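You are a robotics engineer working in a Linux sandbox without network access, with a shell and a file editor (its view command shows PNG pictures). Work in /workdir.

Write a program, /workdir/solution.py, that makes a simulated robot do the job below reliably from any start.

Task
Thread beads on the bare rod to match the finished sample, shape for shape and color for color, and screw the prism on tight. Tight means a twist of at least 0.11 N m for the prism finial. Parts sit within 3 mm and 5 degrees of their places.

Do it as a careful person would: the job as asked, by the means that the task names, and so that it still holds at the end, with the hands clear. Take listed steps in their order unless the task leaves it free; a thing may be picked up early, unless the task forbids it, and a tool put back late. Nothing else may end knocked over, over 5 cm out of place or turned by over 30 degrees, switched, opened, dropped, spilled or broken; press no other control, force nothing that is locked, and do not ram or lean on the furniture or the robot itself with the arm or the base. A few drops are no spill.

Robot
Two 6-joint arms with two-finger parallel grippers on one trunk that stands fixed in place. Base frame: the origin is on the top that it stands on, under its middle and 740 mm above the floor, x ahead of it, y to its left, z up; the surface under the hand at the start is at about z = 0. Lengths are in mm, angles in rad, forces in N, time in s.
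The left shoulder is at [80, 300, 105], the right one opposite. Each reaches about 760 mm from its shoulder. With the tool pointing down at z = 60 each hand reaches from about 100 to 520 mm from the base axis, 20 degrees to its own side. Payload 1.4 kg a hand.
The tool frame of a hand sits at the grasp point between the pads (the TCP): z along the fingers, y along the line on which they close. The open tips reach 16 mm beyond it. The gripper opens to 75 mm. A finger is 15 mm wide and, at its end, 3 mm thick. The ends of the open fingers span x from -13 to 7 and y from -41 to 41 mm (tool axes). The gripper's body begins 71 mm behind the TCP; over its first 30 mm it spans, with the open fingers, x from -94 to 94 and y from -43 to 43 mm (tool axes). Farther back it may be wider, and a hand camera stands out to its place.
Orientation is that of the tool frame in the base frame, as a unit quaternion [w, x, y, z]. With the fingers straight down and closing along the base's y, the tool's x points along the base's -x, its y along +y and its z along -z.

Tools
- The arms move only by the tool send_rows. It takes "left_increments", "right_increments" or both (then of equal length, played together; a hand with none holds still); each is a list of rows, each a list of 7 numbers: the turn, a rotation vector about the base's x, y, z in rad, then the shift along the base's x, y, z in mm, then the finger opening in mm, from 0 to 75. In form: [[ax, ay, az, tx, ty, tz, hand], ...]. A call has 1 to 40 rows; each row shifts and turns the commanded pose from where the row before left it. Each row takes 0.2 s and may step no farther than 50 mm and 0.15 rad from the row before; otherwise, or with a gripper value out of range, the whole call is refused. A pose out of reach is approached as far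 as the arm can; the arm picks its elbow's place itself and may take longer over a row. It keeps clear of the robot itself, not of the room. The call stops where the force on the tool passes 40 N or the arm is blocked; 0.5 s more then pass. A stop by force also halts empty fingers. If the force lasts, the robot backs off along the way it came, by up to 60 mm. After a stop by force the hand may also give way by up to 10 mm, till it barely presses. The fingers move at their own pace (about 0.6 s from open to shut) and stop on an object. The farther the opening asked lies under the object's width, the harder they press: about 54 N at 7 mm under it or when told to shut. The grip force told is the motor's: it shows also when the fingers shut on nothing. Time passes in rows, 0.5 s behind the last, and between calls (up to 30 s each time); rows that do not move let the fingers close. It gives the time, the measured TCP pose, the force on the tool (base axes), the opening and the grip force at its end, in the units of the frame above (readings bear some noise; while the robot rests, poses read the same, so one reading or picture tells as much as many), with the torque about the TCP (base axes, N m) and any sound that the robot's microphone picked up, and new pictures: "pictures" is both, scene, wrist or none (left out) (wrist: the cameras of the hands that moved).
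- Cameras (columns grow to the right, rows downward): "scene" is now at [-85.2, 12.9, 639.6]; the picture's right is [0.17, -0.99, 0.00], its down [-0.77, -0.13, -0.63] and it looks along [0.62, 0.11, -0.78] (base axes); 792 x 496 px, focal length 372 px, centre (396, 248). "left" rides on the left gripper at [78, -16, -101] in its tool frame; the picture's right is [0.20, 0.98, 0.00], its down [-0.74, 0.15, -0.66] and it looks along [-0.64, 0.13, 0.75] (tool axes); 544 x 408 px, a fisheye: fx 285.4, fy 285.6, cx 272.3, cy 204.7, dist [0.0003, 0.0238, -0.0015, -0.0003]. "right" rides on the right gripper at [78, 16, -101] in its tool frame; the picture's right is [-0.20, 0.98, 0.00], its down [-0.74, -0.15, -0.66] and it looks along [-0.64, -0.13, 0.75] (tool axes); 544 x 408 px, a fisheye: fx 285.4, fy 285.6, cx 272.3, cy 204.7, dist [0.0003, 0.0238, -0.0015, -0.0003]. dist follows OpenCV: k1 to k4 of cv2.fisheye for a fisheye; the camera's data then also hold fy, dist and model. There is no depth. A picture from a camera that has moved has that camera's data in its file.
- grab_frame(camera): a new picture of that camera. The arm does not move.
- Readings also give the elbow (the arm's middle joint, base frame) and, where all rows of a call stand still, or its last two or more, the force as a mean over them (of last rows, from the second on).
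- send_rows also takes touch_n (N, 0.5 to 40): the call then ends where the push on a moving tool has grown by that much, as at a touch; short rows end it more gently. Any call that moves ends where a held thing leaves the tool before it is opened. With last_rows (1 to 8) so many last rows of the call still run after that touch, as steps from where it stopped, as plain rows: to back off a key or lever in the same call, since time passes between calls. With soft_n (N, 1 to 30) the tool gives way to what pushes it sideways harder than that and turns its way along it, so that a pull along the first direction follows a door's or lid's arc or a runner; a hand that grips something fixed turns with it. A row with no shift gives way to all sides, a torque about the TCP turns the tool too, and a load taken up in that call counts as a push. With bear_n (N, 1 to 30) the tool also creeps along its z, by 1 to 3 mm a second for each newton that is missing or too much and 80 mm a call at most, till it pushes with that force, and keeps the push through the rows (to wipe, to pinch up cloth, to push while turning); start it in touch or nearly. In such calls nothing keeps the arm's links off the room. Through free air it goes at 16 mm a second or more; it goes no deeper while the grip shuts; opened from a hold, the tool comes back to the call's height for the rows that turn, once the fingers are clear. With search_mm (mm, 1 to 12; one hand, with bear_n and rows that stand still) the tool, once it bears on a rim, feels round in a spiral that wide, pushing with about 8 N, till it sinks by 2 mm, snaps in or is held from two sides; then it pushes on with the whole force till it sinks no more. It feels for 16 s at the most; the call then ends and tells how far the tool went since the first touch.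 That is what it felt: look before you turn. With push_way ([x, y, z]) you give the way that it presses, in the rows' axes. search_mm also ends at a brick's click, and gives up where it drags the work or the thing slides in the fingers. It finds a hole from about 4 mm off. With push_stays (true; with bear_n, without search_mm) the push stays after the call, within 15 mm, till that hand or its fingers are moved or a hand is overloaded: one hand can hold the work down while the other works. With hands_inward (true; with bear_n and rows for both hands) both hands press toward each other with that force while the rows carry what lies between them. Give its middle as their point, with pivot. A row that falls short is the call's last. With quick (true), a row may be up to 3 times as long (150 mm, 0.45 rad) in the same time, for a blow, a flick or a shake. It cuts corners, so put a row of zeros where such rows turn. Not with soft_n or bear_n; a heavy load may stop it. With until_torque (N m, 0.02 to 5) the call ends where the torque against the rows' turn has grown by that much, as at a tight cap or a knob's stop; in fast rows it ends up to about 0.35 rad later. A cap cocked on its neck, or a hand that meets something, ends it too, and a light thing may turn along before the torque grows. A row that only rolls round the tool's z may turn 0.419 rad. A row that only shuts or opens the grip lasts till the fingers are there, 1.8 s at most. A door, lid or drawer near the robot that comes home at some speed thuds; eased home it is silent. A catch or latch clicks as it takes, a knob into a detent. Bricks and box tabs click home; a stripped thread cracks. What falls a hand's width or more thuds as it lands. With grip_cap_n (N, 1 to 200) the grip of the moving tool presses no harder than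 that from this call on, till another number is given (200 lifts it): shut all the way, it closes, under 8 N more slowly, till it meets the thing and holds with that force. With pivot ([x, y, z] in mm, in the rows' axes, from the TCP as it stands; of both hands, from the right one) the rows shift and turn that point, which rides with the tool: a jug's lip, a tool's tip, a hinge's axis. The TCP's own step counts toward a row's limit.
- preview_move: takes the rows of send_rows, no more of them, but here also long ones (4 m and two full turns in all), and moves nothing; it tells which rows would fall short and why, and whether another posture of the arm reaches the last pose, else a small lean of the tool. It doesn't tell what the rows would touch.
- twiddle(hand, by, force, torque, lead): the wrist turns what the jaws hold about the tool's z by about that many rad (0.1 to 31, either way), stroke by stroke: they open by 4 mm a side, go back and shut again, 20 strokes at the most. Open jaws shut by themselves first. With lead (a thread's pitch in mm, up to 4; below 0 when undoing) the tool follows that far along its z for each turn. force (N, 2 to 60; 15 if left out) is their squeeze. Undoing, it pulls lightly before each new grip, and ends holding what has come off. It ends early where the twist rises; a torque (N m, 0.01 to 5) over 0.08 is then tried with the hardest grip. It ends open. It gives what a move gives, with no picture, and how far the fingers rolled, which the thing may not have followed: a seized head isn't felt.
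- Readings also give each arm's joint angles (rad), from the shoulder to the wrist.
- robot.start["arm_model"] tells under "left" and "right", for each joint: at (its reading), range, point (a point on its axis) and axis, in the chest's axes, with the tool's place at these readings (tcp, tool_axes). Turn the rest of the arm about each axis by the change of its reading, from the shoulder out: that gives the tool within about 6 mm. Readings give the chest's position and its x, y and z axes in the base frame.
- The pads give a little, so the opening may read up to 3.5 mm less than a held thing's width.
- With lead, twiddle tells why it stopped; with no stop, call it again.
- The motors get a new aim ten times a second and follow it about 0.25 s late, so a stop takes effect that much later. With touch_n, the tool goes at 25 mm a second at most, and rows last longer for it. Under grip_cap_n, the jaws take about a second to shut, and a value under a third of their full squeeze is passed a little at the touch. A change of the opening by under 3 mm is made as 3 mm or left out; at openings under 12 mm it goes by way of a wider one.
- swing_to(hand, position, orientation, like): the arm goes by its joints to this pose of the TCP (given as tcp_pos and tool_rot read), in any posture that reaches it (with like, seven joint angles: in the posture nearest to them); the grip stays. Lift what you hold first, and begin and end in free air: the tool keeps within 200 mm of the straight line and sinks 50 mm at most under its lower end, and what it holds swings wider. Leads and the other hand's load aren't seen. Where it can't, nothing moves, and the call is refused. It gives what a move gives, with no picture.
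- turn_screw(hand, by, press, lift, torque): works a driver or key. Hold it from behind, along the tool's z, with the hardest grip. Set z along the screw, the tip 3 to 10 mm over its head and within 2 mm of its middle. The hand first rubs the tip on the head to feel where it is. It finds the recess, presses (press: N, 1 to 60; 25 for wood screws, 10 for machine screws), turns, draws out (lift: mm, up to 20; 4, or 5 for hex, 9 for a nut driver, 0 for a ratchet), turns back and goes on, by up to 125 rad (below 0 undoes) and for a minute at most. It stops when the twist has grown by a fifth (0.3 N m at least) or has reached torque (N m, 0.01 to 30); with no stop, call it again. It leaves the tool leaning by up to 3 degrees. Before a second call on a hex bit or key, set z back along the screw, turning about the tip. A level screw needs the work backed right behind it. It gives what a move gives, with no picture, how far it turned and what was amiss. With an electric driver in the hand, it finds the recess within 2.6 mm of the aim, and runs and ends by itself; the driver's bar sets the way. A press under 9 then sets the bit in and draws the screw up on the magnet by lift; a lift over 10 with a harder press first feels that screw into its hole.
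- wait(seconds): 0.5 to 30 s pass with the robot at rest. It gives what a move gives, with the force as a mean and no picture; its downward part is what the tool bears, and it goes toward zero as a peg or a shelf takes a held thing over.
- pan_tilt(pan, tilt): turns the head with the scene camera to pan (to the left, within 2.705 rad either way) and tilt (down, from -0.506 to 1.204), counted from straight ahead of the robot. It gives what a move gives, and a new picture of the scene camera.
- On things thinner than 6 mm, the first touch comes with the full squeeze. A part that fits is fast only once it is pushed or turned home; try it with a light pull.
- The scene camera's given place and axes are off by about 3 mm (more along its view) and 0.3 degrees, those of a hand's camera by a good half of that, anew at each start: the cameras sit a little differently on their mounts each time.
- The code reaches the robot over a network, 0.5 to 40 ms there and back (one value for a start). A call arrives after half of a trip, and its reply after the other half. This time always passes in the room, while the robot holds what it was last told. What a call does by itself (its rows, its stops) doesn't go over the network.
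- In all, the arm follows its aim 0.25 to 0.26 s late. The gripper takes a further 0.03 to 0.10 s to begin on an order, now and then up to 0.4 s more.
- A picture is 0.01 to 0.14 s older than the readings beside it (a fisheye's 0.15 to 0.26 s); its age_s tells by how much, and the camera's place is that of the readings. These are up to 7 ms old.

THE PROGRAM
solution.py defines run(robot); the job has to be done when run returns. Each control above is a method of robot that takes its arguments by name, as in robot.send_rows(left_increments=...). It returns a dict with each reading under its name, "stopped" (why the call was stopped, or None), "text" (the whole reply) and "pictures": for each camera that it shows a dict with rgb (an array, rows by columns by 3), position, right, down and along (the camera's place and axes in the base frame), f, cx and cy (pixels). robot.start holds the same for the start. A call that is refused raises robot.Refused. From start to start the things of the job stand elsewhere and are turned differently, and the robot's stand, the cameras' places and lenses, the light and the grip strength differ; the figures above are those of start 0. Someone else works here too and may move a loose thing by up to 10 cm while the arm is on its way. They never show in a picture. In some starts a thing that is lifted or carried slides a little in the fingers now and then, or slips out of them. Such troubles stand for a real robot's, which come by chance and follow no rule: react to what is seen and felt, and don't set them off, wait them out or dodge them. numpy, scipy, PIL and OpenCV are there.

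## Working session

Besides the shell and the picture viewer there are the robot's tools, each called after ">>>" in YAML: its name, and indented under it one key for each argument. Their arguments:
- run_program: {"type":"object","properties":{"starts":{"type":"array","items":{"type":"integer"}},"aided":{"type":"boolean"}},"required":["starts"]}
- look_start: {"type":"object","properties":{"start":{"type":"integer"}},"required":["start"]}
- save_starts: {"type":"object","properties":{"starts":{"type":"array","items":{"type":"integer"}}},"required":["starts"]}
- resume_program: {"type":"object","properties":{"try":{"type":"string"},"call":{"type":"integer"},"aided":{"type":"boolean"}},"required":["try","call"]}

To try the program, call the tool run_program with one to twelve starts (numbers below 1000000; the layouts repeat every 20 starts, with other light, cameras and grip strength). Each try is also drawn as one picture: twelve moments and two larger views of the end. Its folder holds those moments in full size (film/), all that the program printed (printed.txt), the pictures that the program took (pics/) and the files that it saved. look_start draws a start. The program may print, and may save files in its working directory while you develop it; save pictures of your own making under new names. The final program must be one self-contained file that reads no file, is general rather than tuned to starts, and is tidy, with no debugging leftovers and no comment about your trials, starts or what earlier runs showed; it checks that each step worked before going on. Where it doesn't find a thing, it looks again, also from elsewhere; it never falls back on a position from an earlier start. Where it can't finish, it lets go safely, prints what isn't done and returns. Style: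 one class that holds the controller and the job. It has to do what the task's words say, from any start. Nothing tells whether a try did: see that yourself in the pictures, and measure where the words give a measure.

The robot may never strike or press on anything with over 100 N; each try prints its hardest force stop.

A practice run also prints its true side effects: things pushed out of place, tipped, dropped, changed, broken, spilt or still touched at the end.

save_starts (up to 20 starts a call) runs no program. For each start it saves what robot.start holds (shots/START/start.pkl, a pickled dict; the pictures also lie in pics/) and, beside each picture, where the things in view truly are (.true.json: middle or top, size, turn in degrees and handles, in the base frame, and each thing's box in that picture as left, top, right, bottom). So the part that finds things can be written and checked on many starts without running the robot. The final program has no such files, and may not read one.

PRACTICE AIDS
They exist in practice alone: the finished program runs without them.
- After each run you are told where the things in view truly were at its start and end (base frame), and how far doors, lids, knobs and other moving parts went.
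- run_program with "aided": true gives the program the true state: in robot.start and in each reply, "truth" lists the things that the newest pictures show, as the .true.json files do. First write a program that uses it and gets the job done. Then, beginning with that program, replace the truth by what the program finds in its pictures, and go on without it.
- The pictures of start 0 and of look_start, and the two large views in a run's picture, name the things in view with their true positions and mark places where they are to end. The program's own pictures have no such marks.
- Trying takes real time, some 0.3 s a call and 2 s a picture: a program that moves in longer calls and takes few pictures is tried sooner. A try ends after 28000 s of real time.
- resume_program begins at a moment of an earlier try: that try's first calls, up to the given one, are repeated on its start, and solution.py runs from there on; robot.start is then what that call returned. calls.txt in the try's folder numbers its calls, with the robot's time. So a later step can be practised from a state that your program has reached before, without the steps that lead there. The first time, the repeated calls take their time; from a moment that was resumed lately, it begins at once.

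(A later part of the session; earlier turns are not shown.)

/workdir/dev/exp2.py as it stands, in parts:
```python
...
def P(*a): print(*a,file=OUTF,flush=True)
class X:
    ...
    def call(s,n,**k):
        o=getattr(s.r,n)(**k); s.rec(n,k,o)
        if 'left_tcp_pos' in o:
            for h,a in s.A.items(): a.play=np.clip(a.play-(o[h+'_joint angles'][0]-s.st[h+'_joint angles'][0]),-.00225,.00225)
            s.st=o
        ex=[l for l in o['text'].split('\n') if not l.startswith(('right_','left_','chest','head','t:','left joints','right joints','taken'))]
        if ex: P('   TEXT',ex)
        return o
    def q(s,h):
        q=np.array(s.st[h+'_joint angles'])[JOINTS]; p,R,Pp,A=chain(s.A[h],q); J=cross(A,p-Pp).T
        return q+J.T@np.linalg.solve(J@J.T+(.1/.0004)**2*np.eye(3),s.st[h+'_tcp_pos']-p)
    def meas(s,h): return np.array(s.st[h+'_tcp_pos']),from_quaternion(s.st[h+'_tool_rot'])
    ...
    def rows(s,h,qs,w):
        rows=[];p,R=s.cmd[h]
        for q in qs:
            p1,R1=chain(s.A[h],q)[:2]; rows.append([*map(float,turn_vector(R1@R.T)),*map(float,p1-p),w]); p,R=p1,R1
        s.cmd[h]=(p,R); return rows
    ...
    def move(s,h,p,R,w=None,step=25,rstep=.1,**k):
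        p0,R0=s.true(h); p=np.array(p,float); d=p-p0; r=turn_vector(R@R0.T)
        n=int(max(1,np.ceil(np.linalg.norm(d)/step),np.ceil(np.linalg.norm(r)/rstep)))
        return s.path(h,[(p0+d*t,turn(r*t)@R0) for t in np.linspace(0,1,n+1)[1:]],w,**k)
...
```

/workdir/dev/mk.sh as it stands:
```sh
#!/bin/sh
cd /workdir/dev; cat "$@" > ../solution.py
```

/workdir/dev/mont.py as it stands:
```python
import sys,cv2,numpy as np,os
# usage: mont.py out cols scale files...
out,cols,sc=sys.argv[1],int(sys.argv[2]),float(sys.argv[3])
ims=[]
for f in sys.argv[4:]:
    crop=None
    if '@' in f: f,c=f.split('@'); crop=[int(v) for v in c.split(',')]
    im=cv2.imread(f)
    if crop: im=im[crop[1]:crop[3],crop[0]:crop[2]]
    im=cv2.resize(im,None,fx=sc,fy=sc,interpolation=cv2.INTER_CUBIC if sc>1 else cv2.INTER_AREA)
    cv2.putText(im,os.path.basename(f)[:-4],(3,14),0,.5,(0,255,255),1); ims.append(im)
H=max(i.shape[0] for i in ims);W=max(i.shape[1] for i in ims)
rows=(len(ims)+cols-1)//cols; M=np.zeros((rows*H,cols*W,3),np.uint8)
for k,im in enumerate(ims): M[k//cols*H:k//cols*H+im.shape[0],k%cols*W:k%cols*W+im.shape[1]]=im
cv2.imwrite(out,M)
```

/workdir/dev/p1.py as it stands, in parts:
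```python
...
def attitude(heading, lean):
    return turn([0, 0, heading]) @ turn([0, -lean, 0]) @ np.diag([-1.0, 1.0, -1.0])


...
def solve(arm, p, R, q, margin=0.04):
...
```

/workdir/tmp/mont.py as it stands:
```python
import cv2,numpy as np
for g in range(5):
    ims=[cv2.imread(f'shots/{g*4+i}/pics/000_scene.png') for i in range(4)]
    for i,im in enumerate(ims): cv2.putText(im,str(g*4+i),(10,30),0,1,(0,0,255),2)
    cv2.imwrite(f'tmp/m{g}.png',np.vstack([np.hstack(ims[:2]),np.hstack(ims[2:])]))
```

>>> resume_program:
  try: "012_start0"
  call: 378
  aided: true

```text
start 0: the program ran to its end; ended at 528 s after 15 calls; force stops 0; side effects: none; picture: runs/013_start0/film.png
truly, at the start (base frame, mm): marble foot middle [257.0, 44.0, 132.0], turned -72.0 degrees; flat onyx bead middle [380.0, 85.0, 7.0], turned 124.0 degrees; round amethyst bead middle [120.0, 86.0, 14.0], turned 9.0 degrees; flat moonstone bead middle [227.0, -191.0, 7.0], turned 5.0 degrees; faceted lapis bead middle [334.0, 191.0, 13.0], turned -133.0 degrees; cube amber bead middle [313.0, 325.0, 11.0], turned -66.0 degrees; barrel jade bead middle [412.0, 11.0, 13.0], turned -16.0 degrees; flat moonstone bead middle [362.0, 396.0, 7.0], turned -143.0 degrees; round rose quartz bead middle [305.0, -187.0, 14.0], turned 129.0 degrees; cube lapis bead middle [409.0, 184.0, 11.0], turned 44.0 degrees; faceted amethyst bead middle [474.0, -91.0, 13.0], turned -76.0 degrees; prism finial middle [144.0, 17.0, 17.0], turned -102.0 degrees; square post middle [342.0, -420.0, 14.0], turned 4.0 degrees; medium ring cone middle [262.0, -355.0, 34.0], turned -90.0 degrees; bangle bar middle [422.0, -460.0, 23.0], turned -88.0 degrees; barrel amber bead middle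 [273.0, 189.0, 13.0], turned -53.0 degrees
truly, at the end (base frame, mm): marble foot middle [255.0, 46.0, 132.0], turned -84.0 degrees; flat onyx bead middle [380.0, 85.0, 7.0], turned 124.0 degrees; round amethyst bead middle [120.0, 86.0, 14.0], turned 9.0 degrees; flat moonstone bead middle [227.0, -191.0, 7.0], turned 5.0 degrees; faceted lapis bead middle [334.0, 191.0, 13.0], turned -133.0 degrees; cube amber bead middle [313.0, 325.0, 11.0], turned -66.0 degrees; barrel jade bead middle [412.0, 11.0, 13.0], turned -16.0 degrees; flat moonstone bead middle [362.0, 396.0, 7.0], turned -143.0 degrees; round rose quartz bead middle [305.0, -187.0, 14.0], turned 129.0 degrees; cube lapis bead middle [255.0, 46.0, 47.0], turned 26.0 degrees; faceted amethyst bead middle [474.0, -91.0, 13.0], turned -76.0 degrees; prism finial middle [255.0, 46.0, 284.0], turned -132.0 degrees; barrel amber bead middle [273.0, 189.0, 13.0], turned -53.0 degrees; round jade bead middle [354.0, -68.0, 14.0], turned -154.0 degrees; finished sample middle [553.0, 89.0, 158.0], turned -80.0 degrees
```

```bash
cd /workdir; d=$(ls -d runs/* | tail -1); echo $d; cat $d/out.txt | sed 's/to \[[^]]*\]//; s/\.0,/,/g' | tr -d '\n' | sed 's/)\]/)]\n/g' | tr -s ' ' | tail -12; ls $d/pics/*.png | xargs -n1 basename | tr '\n' ' '; tail -1 $d/calls.txt
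```

```text
runs/013_start0
2 grip 32.8 53.9 [-0.5, 0.2, 0.2]3 r err [ 0.6 1.5 -1.2] [-0. -0.1 0.3] F [0.2, -0.4, 0.2] [0.29, -0.17, 0.03] w 32.8 54.3 [([257, 43, 285.0], 43, 0), ([257, 43, 132.0], -73, 0)]
4 r err [ 1.2 1.1 -1.2] [ 0.1 -0.1 -0.1] F [0.2, 1.5, 0.6] [-0.24, 0.07, 0.0] w 32.8 54.5 [([257, 43, 285.0], 17, 0), ([257, 43, 132.0], -73, 0)]
5 r err [ 1. 1. -1.2] [ 0.2 -0.3 -0. ] F [0.7, -0.7, -0.9] [-0.24, 0.16, 0.05] w 32.8 54.1 [([257, 43, 285.0], -8, 0), ([257, 43, 132.0], -73, 0)]
6 r err [ 1.3 0.3 -1.1] [ 0.2 -0. -0.4] F [0, -1.4, -1.6] [-0.06, -0.2, 0.03] w 32.8 53.6 [([257, 43, 285.0], -33, 0), ([257, 43, 132.0], -73, 0)]
7 grip 69.7 0.1 [-0.2, -0.6, -0.6]9 grip 33.0 54.2 [0.4, 2.7, -0.4]10 r err [ 0.7 1.6 -2. ] [ 0.1 0.1 -0.1] F [0.3, -0.7, 0.0] [0.26, -0.1, 0.03] w 33.0 53.8 [([257, 43, 285.0], -58, 0), ([257, 43, 132.0], -73, 0)]
11 r err [ 1.8 0.5 -1.9] [ 0.2 0.1 -0.2] F [1.5, 2.4, -0.2] [-0.1, 0, 0.04] w 33.0 54.1 [([257, 43, 285.0], -83, 0), ([257, 43, 132.0], -73, 0)]
12 r err [ 1.4 0.5 -2.2] [0.2 0.2 0. ] F [0, -1.5, -0.9] [0.07, -0.14, 0.1] w 33.0 53.8 [([257, 43, 284.0], -107, 0), ([257, 43, 132.0], -73, 0)]
13 r err [-0.6 3.1 -2.2] [0.3 0.4 0.4] F [1.2, -1.6, -2.9] [0.09, -0.04, 0.29] w 33.0 54.3 [([255, 46, 284.0], -132, 0), ([255, 46, 132.0], -84, 0)]
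14 grip 70.0 0.1 [0.3, 0.1, -1.4]433_right.png 449_right.png 393 527.9 s grab_frame
```

```bash
cd /workdir
cat > dev/e8.py <<'E'
def run(robot):
    n={257:0,320:1,330:9,347:13}[int([t for t in robot.start['truth'] if t['name']=='marble foot'][0]['centre'][0])]
    x=X(robot,n); rad=np.radians; rng=np.random.default_rng(1)
    h='right'; R=attitude(rad(20),rad(40)); c=np.array([400,-200,285.])
    x.move(h,[380,-250,170],R); x.move(h,c,R)
    sg=np.array([1,.7,1,1,-1,1])
    for mode,amps,rep in [('none',[],1),('a',[12,10,8.5,7,6,5,4,3],1),('b',[20,17,14,12,10,8,6,4],1),('c',[9,7.5,6,5,4,3],2),('d',list(np.linspace(14,2,16)),1)]:
        E=[];E2=[]
        for k in range(8):
            p=c+rng.uniform(-3,3,3); q=solve(x.A[h],p,R,x.q(h))
            qs=[q+sg*a*(-1)**i/1e3 for i,a in enumerate(amps) for _ in range(rep)]+[q]
            x.call('send_rows',right_increments=x.rows(h,qs,75)); E.append(x.meas(h)[0]-x.cmd[h][0])
            qs=[solve(x.A[h],p-[0,0,z],R,q)+sg*(amps[len(amps)//2] if amps else 0)*(-1)**(i//rep)/1e3 for i,z in enumerate(np.linspace(.5,4,8))]+[solve(x.A[h],p-[0,0,4],R,q)]
            x.call('send_rows',right_increments=x.rows(h,qs,75)); E2.append(x.meas(h)[0]-x.cmd[h][0]-E[-1])
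        np.set_printoptions(precision=2); P(mode,np.mean(E,0),np.std(E,0),'descent',np.mean(E2,0),np.std(E2,0))
    x.call('grab_frame',camera='right')
    s=np.array(x.T['finished sample']['centre']) if 'finished sample' in x.T else np.array([553,89,158.])
    for hd,z,phi in [(75,215,58),(65,120,58),(55,165,58)]:
        u=np.array([np.cos(rad(hd)),np.sin(rad(hd)),0])
        x.move(h,s*[1,1,0]-75*u+[0,0,z],attitude(rad(hd),rad(phi)),pictures='wrist',tail=2)
        if n: break
E
dev/mk.sh p1.py cal.py exp2.py e8.py
```

```text
(no output)
```

>>> run_program:
  starts: [0,13]
  aided: true

```text
start 0: the program ran to its end; ended at 206 s after 86 calls; force stops 0; side effects: none; picture: runs/014_start0/film.png
truly, at the start (base frame, mm): marble foot middle [257.0, 44.0, 132.0], turned -72.0 degrees; flat onyx bead middle [380.0, 85.0, 7.0], turned 124.0 degrees; round amethyst bead middle [120.0, 86.0, 14.0], turned 9.0 degrees; flat moonstone bead middle [227.0, -191.0, 7.0], turned 5.0 degrees; faceted lapis bead middle [334.0, 191.0, 13.0], turned -133.0 degrees; cube amber bead middle [313.0, 325.0, 11.0], turned -66.0 degrees; barrel jade bead middle [412.0, 11.0, 13.0], turned -16.0 degrees; flat moonstone bead middle [362.0, 396.0, 7.0], turned -143.0 degrees; round rose quartz bead middle [305.0, -187.0, 14.0], turned 129.0 degrees; cube lapis bead middle [409.0, 184.0, 11.0], turned 44.0 degrees; faceted amethyst bead middle [474.0, -91.0, 13.0], turned -76.0 degrees; prism finial middle [144.0, 17.0, 17.0], turned -102.0 degrees; square post middle [342.0, -420.0, 14.0], turned 4.0 degrees; medium ring cone middle [262.0, -355.0, 34.0], turned -90.0 degrees; bangle bar middle [422.0, -460.0, 23.0], turned -88.0 degrees; barrel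 amber bead middle [273.0, 189.0, 13.0], turned -53.0 degrees
truly, at the end (base frame, mm): marble foot middle [257.0, 44.0, 132.0], turned -72.0 degrees; flat onyx bead middle [380.0, 85.0, 7.0], turned 124.0 degrees; round amethyst bead middle [120.0, 86.0, 14.0], turned 9.0 degrees; flat moonstone bead middle [227.0, -191.0, 7.0], turned 5.0 degrees; faceted lapis bead middle [334.0, 191.0, 13.0], turned -133.0 degrees; cube amber bead middle [313.0, 325.0, 11.0], turned -66.0 degrees; barrel jade bead middle [412.0, 11.0, 13.0], turned -16.0 degrees; flat moonstone bead middle [362.0, 396.0, 7.0], turned -143.0 degrees; round rose quartz bead middle [305.0, -187.0, 14.0], turned 129.0 degrees; cube lapis bead middle [409.0, 184.0, 11.0], turned 44.0 degrees; faceted amethyst bead middle [474.0, -91.0, 13.0], turned -76.0 degrees; prism finial middle [144.0, 17.0, 17.0], turned -102.0 degrees; finished sample middle [553.0, 89.0, 158.0], turned -80.0 degrees; barrel amber bead middle [273.0, 189.0, 13.0], turned -53.0 degrees; round jade bead middle [354.0, -68.0, 14.0], turned -154.0 degrees; supply carton middle [607.0, 490.0, 40.0], turned -86.0 degrees

start 13: the program crashed; ended at 197 s after 83 calls; force stops 0; side effects: none; picture: runs/014_start13/film.png
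truly, at the start (base frame, mm): marble foot middle [347.0, 4.0, 132.0], turned -68.0 degrees; flat onyx bead middle [185.0, 51.0, 7.0], turned -51.0 degrees; round amethyst bead middle [236.0, 133.0, 14.0], turned -32.0 degrees; flat moonstone bead middle [205.0, -130.0, 7.0], turned 59.0 degrees; faceted lapis bead middle [475.0, 82.0, 13.0], turned 167.0 degrees; cube amber bead middle [468.0, 145.0, 11.0], turned 53.0 degrees; barrel jade bead middle [245.0, -38.0, 13.0], turned -10.0 degrees; flat moonstone bead middle [364.0, 210.0, 7.0], turned -98.0 degrees; round rose quartz bead middle [119.0, -13.0, 14.0], turned 101.0 degrees; cube lapis bead middle [136.0, 197.0, 11.0], turned 31.0 degrees; faceted amethyst bead middle [539.0, -73.0, 13.0], turned -84.0 degrees; prism finial middle [130.0, -163.0, 17.0], turned -85.0 degrees; medium ring cone middle [312.0, -405.0, 34.0], turned -90.0 degrees; barrel amber bead middle [323.0, 139.0, 13.0], turned -53.0 degrees; square post middle [392.0, -470.0, 14.0], turned 4.0 degrees; round jade bead middle [404.0, -118.0, 14.0], turned -154.0 degrees
truly, at the end (base frame, mm): marble foot middle [347.0, 4.0, 132.0], turned -68.0 degrees; flat onyx bead middle [185.0, 51.0, 7.0], turned -51.0 degrees; round amethyst bead middle [236.0, 133.0, 14.0], turned -32.0 degrees; flat moonstone bead middle [205.0, -130.0, 7.0], turned 59.0 degrees; faceted lapis bead middle [475.0, 82.0, 13.0], turned 167.0 degrees; cube amber bead middle [468.0, 145.0, 11.0], turned 53.0 degrees; barrel jade bead middle [245.0, -38.0, 13.0], turned -10.0 degrees; flat moonstone bead middle [364.0, 210.0, 7.0], turned -98.0 degrees; round rose quartz bead middle [119.0, -13.0, 14.0], turned 101.0 degrees; cube lapis bead middle [136.0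, 197.0, 11.0], turned 31.0 degrees; faceted amethyst bead middle [539.0, -73.0, 13.0], turned -84.0 degrees; prism finial middle [130.0, -163.0, 17.0], turned -85.0 degrees; barrel amber bead middle [323.0, 139.0, 13.0], turned -53.0 degrees; round jade bead middle [404.0, -118.0, 14.0], turned -154.0 degrees; supply carton middle [657.0, 440.0, 40.0], turned -86.0 degrees; finished sample middle [619.0, 66.0, 158.0], turned -107.0 degrees
Traceback (most recent call last):
  File "solution.py", line 176, in run
    x.move(h,s*[1,1,0]-75*u+[0,0,z],attitude(rad(hd),rad(phi)),pictures='wrist',tail=2)
    ~~~~~~^^^^^^^^^^^^^^^^^^^^^^^^^^^^^^^^^^^^^^^^^^^^^^^^^^^^^^^^^^^^^^^^^^^^^^^^^^^^^
  File "solution.py", line 143, in move
    return s.path(h,[(p0+d*t,turn(r*t)@R0) for t in np.linspace(0,1,n+1)[1:]],w,**k)
           ~~~~~~^^^^^^^^^^^^^^^^^^^^^^^^^^^^^^^^^^^^^^^^^^^^^^^^^^^^^^^^^^^^^^^^^^^
  File "solution.py", line 132, in path
    for p,R in poses: q=solve(a,p,R,q); assert q is not None,p; qs.append(q)
                                               ^^^^^^^^^^^^^
AssertionError: [566.47 -38.5  225.95]
```

```bash
cd /workdir; for d in $(ls -d runs/* | tail -2); do echo $d; cat $d/out.txt; ls $d/pics/*.png | xargs -n1 basename | tr '\n' ' '; done
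```

```text
runs/014_start0
1 r to [ 380. -250.  170.] err [-0.4 -1.9 -0.7] [-0.1  0.3 -0.6] F [0.4, -0.4, 1.7] [-0.02, 0.01, -0.01] w 75.0 0.2 
2 r to [ 400. -200.  285.] err [-0.8 -1.3 -0.8] [-0.1 -0.1 -0.2] F [0.8, 1.0, 0.8] [-0.02, 0.0, 0.05] w 75.0 0.1 
none [-0.48  0.14 -0.69] [0.92 0.53 1.26] descent [0.44 0.12 0.32] [0.79 0.58 1.46]
a [ 0.49  0.51 -0.01] [0.43 0.37 0.78] descent [-0.13 -0.32 -0.1 ] [0.47 0.65 1.16]
b [0.77 0.06 0.32] [0.65 0.8  0.85] descent [-0.09  0.01 -0.52] [0.59 0.37 1.42]
c [ 1.63 -0.29 -0.16] [0.36 0.32 0.52] descent [0.13 0.45 0.34] [0.42 0.5  0.38]
d [ 1.54 -0.1   0.36] [0.36 0.49 0.54] descent [ 0.18 -0.37  0.1 ] [0.36 0.69 0.63]
84 r to [533.59  16.56 215.  ] err [ 3.56 -3.36  1.99] [ 0.04 -0.41 -0.99] F [-0.5, 0.2, -1.0] [0.01, -0.01, -0.04] w 75.0 0.1 
85 r to [521.3   21.03 120.  ] err [ 3.88 -2.03 -2.54] [-0.41  0.28 -0.33] F [1.2, 0.1, -0.1] [0.0, 0.03, 0.0] w 75.0 0.0 
86 r to [509.98  27.56 165.  ] err [ 3.12 -0.05 -4.73] [-0.3   0.13 -0.27] F [-0.3, 0.3, 0.7] [0.06, -0.03, 0.03] w 75.0 0.1 
000_left.png 000_right.png 000_scene.png 108_right.png 109_right.png 111_right.png 112_right.png runs/014_start13
1 r to [ 380. -250.  170.] err [-0.  -2.1 -1.2] [-0.2  0.3 -0.4] F [0.9, 0.0, 1.2] [-0.01, 0.02, 0.01] w 75.0 0.1 
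2 r to [ 400. -200.  285.] err [-1.2 -1.1 -2.5] [-0.1 -0.1 -0.2] F [-1.0, -0.9, -1.6] [0.01, -0.03, 0.06] w 75.0 0.1 
none [-0.6   0.35 -0.81] [1.02 0.51 1.11] descent [ 0.29 -0.11  0.2 ] [0.94 0.46 0.9 ]
a [-0.06  0.02 -1.27] [0.55 0.85 1.02] descent [ 0.25 -0.38  1.35] [1.02 0.93 0.94]
b [-0.11  0.43 -0.88] [0.36 0.5  0.94] descent [-0.18 -1.    0.33] [0.76 0.61 1.68]
c [ 0.22  0.43 -1.15] [0.74 0.34 0.66] descent [ 0.15 -0.05 -0.29] [0.93 0.38 0.69]
d [ 0.63  0.54 -1.06] [0.49 0.39 1.08] descent [-0.04 -0.4   0.39] [0.62 0.84 1.09]
000_left.png 000_right.png 000_scene.png 108_right.png 
```

```bash
cd /workdir; ls; ls dev; cat dev/p1.py; cat dev/mk.sh
```

```text
dev
pics
runs
shots
solution.py
start0
tmp
an2.py
an2b.py
an2c.py
an2d.py
cal.py
cam.py
e1.py
e2.py
e3.py
e4.py
e5.py
e6.py
e7.py
e8.py
exp2.py
exp_base.py
fit0.py
kin.py
mk.sh
mont.py
p1.py
from types import SimpleNamespace

import cv2
import numpy as np
from scipy.spatial.transform import Rotation

UP = np.array([0.0, 0.0, 1.0])
JOINTS = [0, 1, 3, 4, 5, 6]


def turn(vector):
    return cv2.Rodrigues(np.asarray(vector, float))[0]


def turn_vector(matrix):
    return Rotation.from_matrix(matrix).as_rotvec()


def from_quaternion(q):
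    return Rotation.from_quat([q[1], q[2], q[3], q[0]]).as_matrix()


def orthonormal(matrix):
    u, _, v = np.linalg.svd(np.asarray(matrix, float))
    return u @ v


def cross(a, b):
    return a[..., [1, 2, 0]] * b[..., [2, 0, 1]] - a[..., [2, 0, 1]] * b[..., [1, 2, 0]]


def attitude(heading, lean):
    return turn([0, 0, heading]) @ turn([0, -lean, 0]) @ np.diag([-1.0, 1.0, -1.0])


ERROR_MEAN = np.r_[np.zeros(17), 0.0005, 0.002, 0.005, 0.01, 0.003, 0.002, 0.001]
ERROR_SPREAD = np.r_[0.015, 0.02, 0.025, 0.05, 0.04, 0.09, 10, 5, 5, 0.008, 0.018, 2, 2, 2, 0.003, 0.003, 0.003,
                     0.0004, 0.0015, 0.002, 0.005, 0.002, 0.001, 0.002]


def make_arm(start, side):
    model, chest = start["arm_model"][side], np.array(start["chest position"])
    axes = np.array(model["axis"])[JOINTS]
    return SimpleNamespace(
        side=side, home=np.array(model["at"])[JOINTS], limits=np.array(model["range"])[JOINTS],
        points=np.array(model["point"])[JOINTS] + chest, axes=axes / np.linalg.norm(axes, axis=1)[:, None],
        tcp=np.array(model["tcp"]) + chest, tool=orthonormal(np.array(model["tool_axes"]).T),
        errors=ERROR_MEAN.copy(), play=0.0)


def chain(arm, q):
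    R, shift, points, axes = np.eye(3), np.zeros(3), np.empty((6, 3)), np.empty((6, 3))
    for i in range(6):
        points[i], axes[i] = R @ arm.points[i] + shift, R @ arm.axes[i]
        R = R @ turn(arm.axes[i] * (q[i] - arm.home[i]))
        shift = points[i] - R @ arm.points[i]
    return R @ arm.tcp + shift, R @ arm.tool, points, axes


def sag_basis(arm, q):
    p, R, P, A = chain(arm, q)
    middles = np.array([(P[1] + P[2]) / 2, (P[2] + P[3]) / 2, 0.2 * P[3] + 0.8 * P[4],
                        p + R @ [-44, 0, -155], p + R @ [-44, 0, -90]])
    weights = np.array([13.7, 9.8, 4.5, 3.4, 6.4]) * np.triu(np.ones((6, 5)), -1)
    lever = (weights @ middles - weights.sum(1)[:, None] * P) / 1000
    torque = lever[:, 0] * A[:, 1] - lever[:, 1] * A[:, 0]
    basis = np.zeros((6, 7))
    basis[1:5, :4] = np.diag(torque[1:5])
    basis[3:5, 4:6] = np.diag(np.tanh(torque[3:5] / 0.1))
    basis[5, 6] = R[0, 0] * A[5, 1] - R[1, 0] * A[5, 0]
    return basis


def true_chain(arm, q, play=0.0, basis=None):
    e = arm.errors
    basis = sag_basis(arm, q) if basis is None else basis
    p, R, P, A = chain(arm, q + e[:6] + basis @ e[17:] + [play, 0, 0, 0, 0, 0])
    tilt = turn([e[9], e[10], 0])
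    shift = arm.points[0] + e[6:9] - tilt @ arm.points[0]
    return tilt @ p + shift, tilt @ R, P @ tilt.T + shift, A @ tilt.T


def solve(arm, p, R, q, margin=0.04):
    for _ in range(40):
        at, tool, P, A = true_chain(arm, q)
        miss = np.r_[p - at, 200 * turn_vector(R @ tool.T)]
        if np.abs(miss).max() < 0.03:
            return q
        J = np.vstack([cross(A, at - P).T, 200 * A.T])
        step = np.linalg.solve(J.T @ J + 30 * np.eye(6), J.T @ miss)
        new = np.clip(q + step * min(1, 0.5 / np.abs(step).max()), arm.limits[:, 0] + margin, arm.limits[:, 1] - margin)
        if np.abs(new - q).max() < 1e-5:
            break
        q = new
    return None
#!/bin/sh
cd /workdir/dev; cat "$@" > ../solution.py
```

```bash
cd /workdir; cat dev/exp2.py; cat dev/cam.py; cat dev/fit0.py; cat dev/mont.py; cat dev/e8.py
```

```text
import pickle,os,sys,time
np.set_printoptions(precision=1,suppress=True,linewidth=170)
OUTF=open('out.txt','a')
def P(*a): print(*a,file=OUTF,flush=True)
class X:
    def __init__(s,robot,n):
        s.r=robot; s.st=robot.start; s.log=[]; s.T={}; s.rec('start',{},s.st)
        st0=pickle.load(open(f'/workdir/shots/{n}/start.pkl','rb'))
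        s.A={h:make_arm(st0,h) for h in ('left','right')}
        for h,a in s.A.items(): a.errors=np.array(CAL[n,h]); a.w=75 if s.st[h+'_grasp_force']<3 else 0
        s.cmd={h:s.meas(h) for h in ('left','right')}
    def rec(s,n,k,o):
        for t in o.get('truth') or []: s.T[t['name']]=t
        s.log.append((n,k,{a:(b if a!='pictures' else {c:{x:y for x,y in p.items() if x!='rgb'} for c,p in b.items()}) for a,b in o.items()}))
        pickle.dump(s.log,open('log.pkl','wb'))
    def call(s,n,**k):
        o=getattr(s.r,n)(**k); s.rec(n,k,o)
        if 'left_tcp_pos' in o:
            for h,a in s.A.items(): a.play=np.clip(a.play-(o[h+'_joint angles'][0]-s.st[h+'_joint angles'][0]),-.00225,.00225)
            s.st=o
        ex=[l for l in o['text'].split('\n') if not l.startswith(('right_','left_','chest','head','t:','left joints','right joints','taken'))]
        if ex: P('   TEXT',ex)
        return o
    def q(s,h):
        q=np.array(s.st[h+'_joint angles'])[JOINTS]; p,R,Pp,A=chain(s.A[h],q); J=cross(A,p-Pp).T
        return q+J.T@np.linalg.solve(J@J.T+(.1/.0004)**2*np.eye(3),s.st[h+'_tcp_pos']-p)
    def meas(s,h): return np.array(s.st[h+'_tcp_pos']),from_quaternion(s.st[h+'_tool_rot'])
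    def true(s,h): return true_chain(s.A[h],s.q(h),s.A[h].play)[:2]
    def rows(s,h,qs,w):
        rows=[];p,R=s.cmd[h]
        for q in qs:
            p1,R1=chain(s.A[h],q)[:2]; rows.append([*map(float,turn_vector(R1@R.T)),*map(float,p1-p),w]); p,R=p1,R1
        s.cmd[h]=(p,R); return rows
    def path(s,h,poses,w=None,show=True,tail=0,**k):
        a=s.A[h]; a.w=a.w if w is None else w; q=s.q(h); qs=[]
        for p,R in poses: q=solve(a,p,R,q); assert q is not None,p; qs.append(q)
        o=s.call('send_rows',**{h+'_increments':s.rows(h,qs+[q]*tail,a.w)},**k)
        if o['stopped']: s.cmd[h]=s.meas(h)
        if show: s.show(h,p,R,o)
        return o
    def show(s,h,p,R,o):
        pm,Rm=s.true(h)
        P(len(s.log)-1,h[0],'to',p,'err',pm-p,np.degrees(turn_vector(Rm@R.T)),'F',o[h+'_force'],o[h+'_wrist_torque'],'w',o[h+'_gripper_width'],o[h+'_grasp_force'],o['stopped'] or '')
    def move(s,h,p,R,w=None,step=25,rstep=.1,**k):
        p0,R0=s.true(h); p=np.array(p,float); d=p-p0; r=turn_vector(R@R0.T)
        n=int(max(1,np.ceil(np.linalg.norm(d)/step),np.ceil(np.linalg.norm(r)/rstep)))
        return s.path(h,[(p0+d*t,turn(r*t)@R0) for t in np.linspace(0,1,n+1)[1:]],w,**k)
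    def nudge(s,h,d,r=(0,0,0),n=1,**k):
        p,R=s.cmd[h]; s.cmd[h]=(p+d,turn(r)@R)
        return s.call('send_rows',**{h+'_increments':[[*[float(v)/n for v in r],*[float(v)/n for v in d],s.A[h].w]]*n},**k)
    def settle(s,h,p,R,tol=.4,n=6):
        for i in range(n):
            e=p-s.true(h)[0]
            if np.linalg.norm(e*[1,1,.5])<tol: break
            s.nudge(h,.8*e)
        s.show(h,np.array(p),R,s.st)
    def grip(s,h,w,**k):
        s.A[h].w=w; o=s.nudge(h,np.zeros(3),**k); P(len(s.log)-1,'grip',o[h+'_gripper_width'],o[h+'_grasp_force'],o[h+'_force']); return o
    def tr(s,*names):
        P('      ',[(s.T[n]['centre'],s.T[n]['yaw'],s.T[n]['tilt']) for n in names])
import cv2
class Cam:
    def __init__(s,pic):
        s.rgb=pic.get('rgb'); s.p=np.array(pic['position'],float)
        u,_,v=np.linalg.svd(np.array([pic['right'],pic['down'],pic['along']],float).T); s.R=u@v
        s.f=np.array([pic['f'],pic.get('fy',pic['f'])]); s.c=np.array([pic['cx'],pic['cy']]); s.k=np.array(pic['dist']) if 'dist' in pic else None
    def proj(s,X,p=None,R=None):
        Y=(np.asarray(X,float)-(s.p if p is None else p))@(s.R if R is None else R)
        if s.k is None: return Y[...,:2]/Y[...,2:]*s.f+s.c
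        r=np.hypot(Y[...,0],Y[...,1])+1e-9; t=np.arctan2(r,Y[...,2]); t2=t*t
        td=t*(1+t2*(s.k[0]+t2*(s.k[1]+t2*(s.k[2]+t2*s.k[3]))))
        return Y[...,:2]*(td/r)[...,None]*s.f+s.c
    def ray(s,uv):
        x=(np.asarray(uv,float)-s.c)/s.f
        if s.k is None: d=np.concatenate([x,np.ones_like(x[...,:1])],-1)
        else:
            td=np.linalg.norm(x,axis=-1,keepdims=True)+1e-9; t=td
            for _ in range(8): t2=t*t; t=td/(1+t2*(s.k[0]+t2*(s.k[1]+t2*(s.k[2]+t2*s.k[3]))))
            d=np.concatenate([x/td*np.sin(t),np.cos(t)],-1)
        return d/np.linalg.norm(d,axis=-1,keepdims=True)@s.R.T
import sys;sys.path.insert(0,'/workdir/dev')
from kin import *
from p1 import *
exec(open('/workdir/dev/cam.py').read())
import pickle
from scipy.optimize import least_squares
np.set_printoptions(precision=4,suppress=True,linewidth=190)
OUT=pickle.load(open('/workdir/tmp/an2b.pkl','rb')); E={}
for (s,h),(c,Rm,tm,V) in OUT.items():
    st=pickle.load(open(f'/workdir/shots/{s}/start.pkl','rb')); arm=make_arm(st,h)
    def fun(z):
        arm.errors=ERROR_MEAN+z*ERROR_SPREAD; e=arm.errors; r=[]
        for q,dq,X,uv,f,cd in V:
            if len(X)<3: continue
            cam=Cam.__new__(Cam);cam.__dict__=cd
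            p,R,_,_=true_chain(arm,q,-.00225*np.sign(dq[0]))
            r.append((cam.proj(X,p+R@(tm+e[11:14]),R@turn(e[14:17])@Rm)-uv).ravel())
        return np.concatenate(r+[.3*z])
    r=least_squares(fun,np.zeros(24),loss='soft_l1',max_nfev=25); r=least_squares(fun,r.x,loss='cauchy',max_nfev=15)
    print(s,h,np.median(np.abs(fun(r.x))),arm.errors[17:]); E[s,h]=arm.errors.tolist()
open('/workdir/dev/cal.py','w').write('CAL='+repr(E)+'\n')
import sys,cv2,numpy as np,os
# usage: mont.py out cols scale files...
out,cols,sc=sys.argv[1],int(sys.argv[2]),float(sys.argv[3])
ims=[]
for f in sys.argv[4:]:
    crop=None
    if '@' in f: f,c=f.split('@'); crop=[int(v) for v in c.split(',')]
    im=cv2.imread(f)
    if crop: im=im[crop[1]:crop[3],crop[0]:crop[2]]
    im=cv2.resize(im,None,fx=sc,fy=sc,interpolation=cv2.INTER_CUBIC if sc>1 else cv2.INTER_AREA)
    cv2.putText(im,os.path.basename(f)[:-4],(3,14),0,.5,(0,255,255),1); ims.append(im)
H=max(i.shape[0] for i in ims);W=max(i.shape[1] for i in ims)
rows=(len(ims)+cols-1)//cols; M=np.zeros((rows*H,cols*W,3),np.uint8)
for k,im in enumerate(ims): M[k//cols*H:k//cols*H+im.shape[0],k%cols*W:k%cols*W+im.shape[1]]=im
cv2.imwrite(out,M)
def run(robot):
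    n={257:0,320:1,330:9,347:13}[int([t for t in robot.start['truth'] if t['name']=='marble foot'][0]['centre'][0])]
    x=X(robot,n); rad=np.radians; rng=np.random.default_rng(1)
    h='right'; R=attitude(rad(20),rad(40)); c=np.array([400,-200,285.])
    x.move(h,[380,-250,170],R); x.move(h,c,R)
    sg=np.array([1,.7,1,1,-1,1])
    for mode,amps,rep in [('none',[],1),('a',[12,10,8.5,7,6,5,4,3],1),('b',[20,17,14,12,10,8,6,4],1),('c',[9,7.5,6,5,4,3],2),('d',list(np.linspace(14,2,16)),1)]:
        E=[];E2=[]
        for k in range(8):
            p=c+rng.uniform(-3,3,3); q=solve(x.A[h],p,R,x.q(h))
            qs=[q+sg*a*(-1)**i/1e3 for i,a in enumerate(amps) for _ in range(rep)]+[q]
            x.call('send_rows',right_increments=x.rows(h,qs,75)); E.append(x.meas(h)[0]-x.cmd[h][0])
            qs=[solve(x.A[h],p-[0,0,z],R,q)+sg*(amps[len(amps)//2] if amps else 0)*(-1)**(i//rep)/1e3 for i,z in enumerate(np.linspace(.5,4,8))]+[solve(x.A[h],p-[0,0,4],R,q)]
            x.call('send_rows',right_increments=x.rows(h,qs,75)); E2.append(x.meas(h)[0]-x.cmd[h][0]-E[-1])
        np.set_printoptions(precision=2); P(mode,np.mean(E,0),np.std(E,0),'descent',np.mean(E2,0),np.std(E2,0))
    x.call('grab_frame',camera='right')
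    s=np.array(x.T['finished sample']['centre']) if 'finished sample' in x.T else np.array([553,89,158.])
    for hd,z,phi in [(75,215,58),(65,120,58),(55,165,58)]:
        u=np.array([np.cos(rad(hd)),np.sin(rad(hd)),0])
        x.move(h,s*[1,1,0]-75*u+[0,0,z],attitude(rad(hd),rad(phi)),pictures='wrist',tail=2)
        if n: break
```

```bash
cd /workdir; ls runs; ls runs/014_start0 runs/014_start0/pics; python3 dev/mont.py tmp/m.png 3 1.2 runs/014_start0/pics/109_right.png runs/014_start0/pics/111_right.png runs/014_start0/pics/112_right.png
```

```text
002_start4
003_start0
004_start0
004_start1
004_start13
004_start9
005_start0
006_start0
007_start0
008_start0
009_start0
010_start0
011_start0
012_start0
013_start0
014_start0
014_start13
runs/014_start0:
calls.txt
film
film.png
log.pkl
out.txt
pics
printed.txt
solution.py

runs/014_start0/pics:
000_left.json
000_left.png
000_right.json
000_right.png
000_scene.json
000_scene.png
108_right.json
108_right.png
109_right.json
109_right.png
111_right.json
111_right.png
112_right.json
112_right.png
```

View /workdir/tmp/m.png

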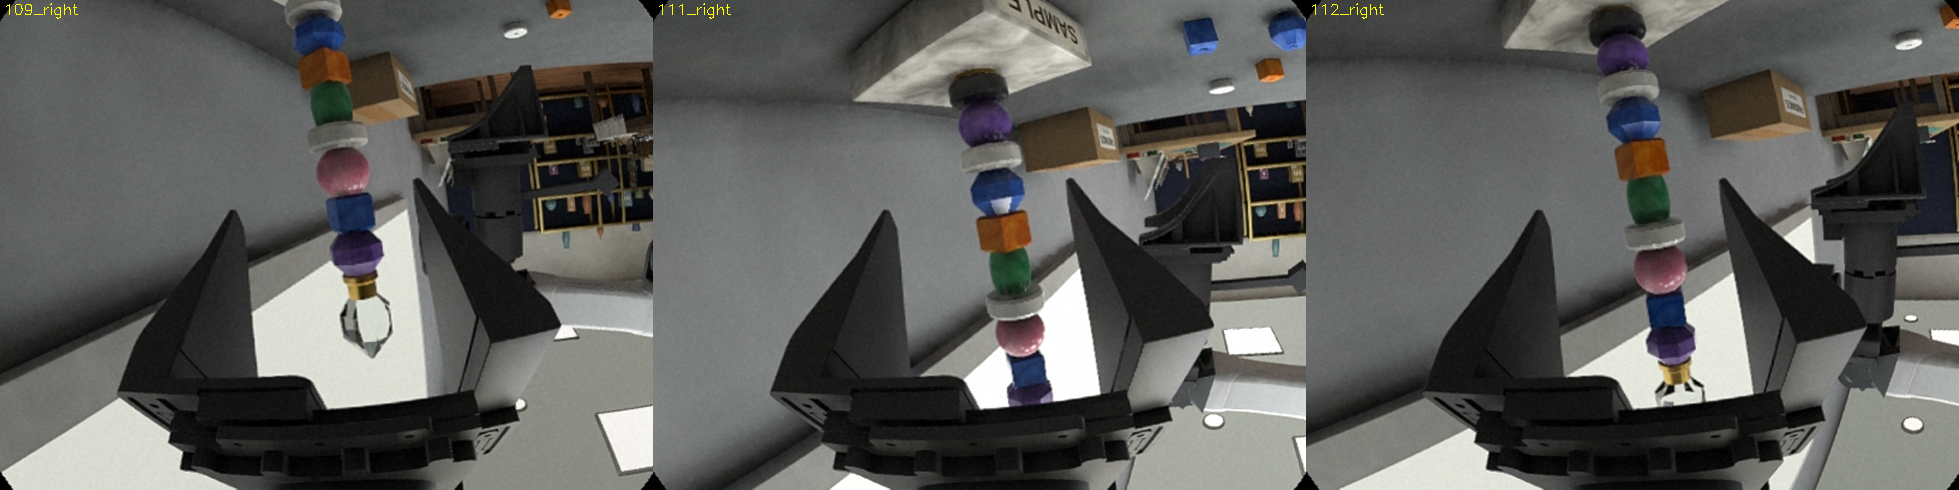

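View /workdir/start0/pics/000_scene.png

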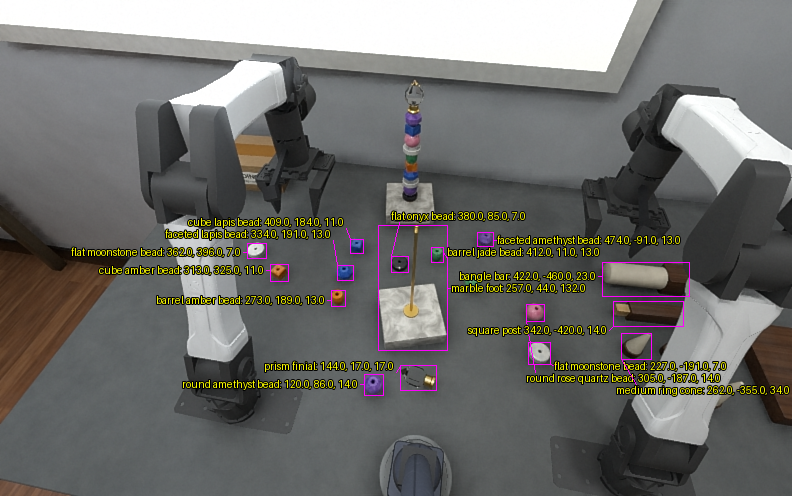

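```bash
cd /workdir; python3 dev/mont.py tmp/m.png 3 4 runs/014_start0/pics/109_right.png@220,0,350,310 runs/014_start0/pics/111_right.png@220,40,350,350 runs/014_start0/pics/112_right.png@220,0,350,310; python3 dev/mont.py tmp/m2.png 4 0.62 $(for i in $(seq 0 19); do echo shots/$i/pics/000_scene.png; done); ls shots/0 shots/0/pics
```

```text
shots/0:
pics
start.pkl

shots/0/pics:
000_left.json
000_left.png
000_left.true.json
000_right.json
000_right.png
000_right.true.json
000_scene.json
000_scene.png
000_scene.true.json
```

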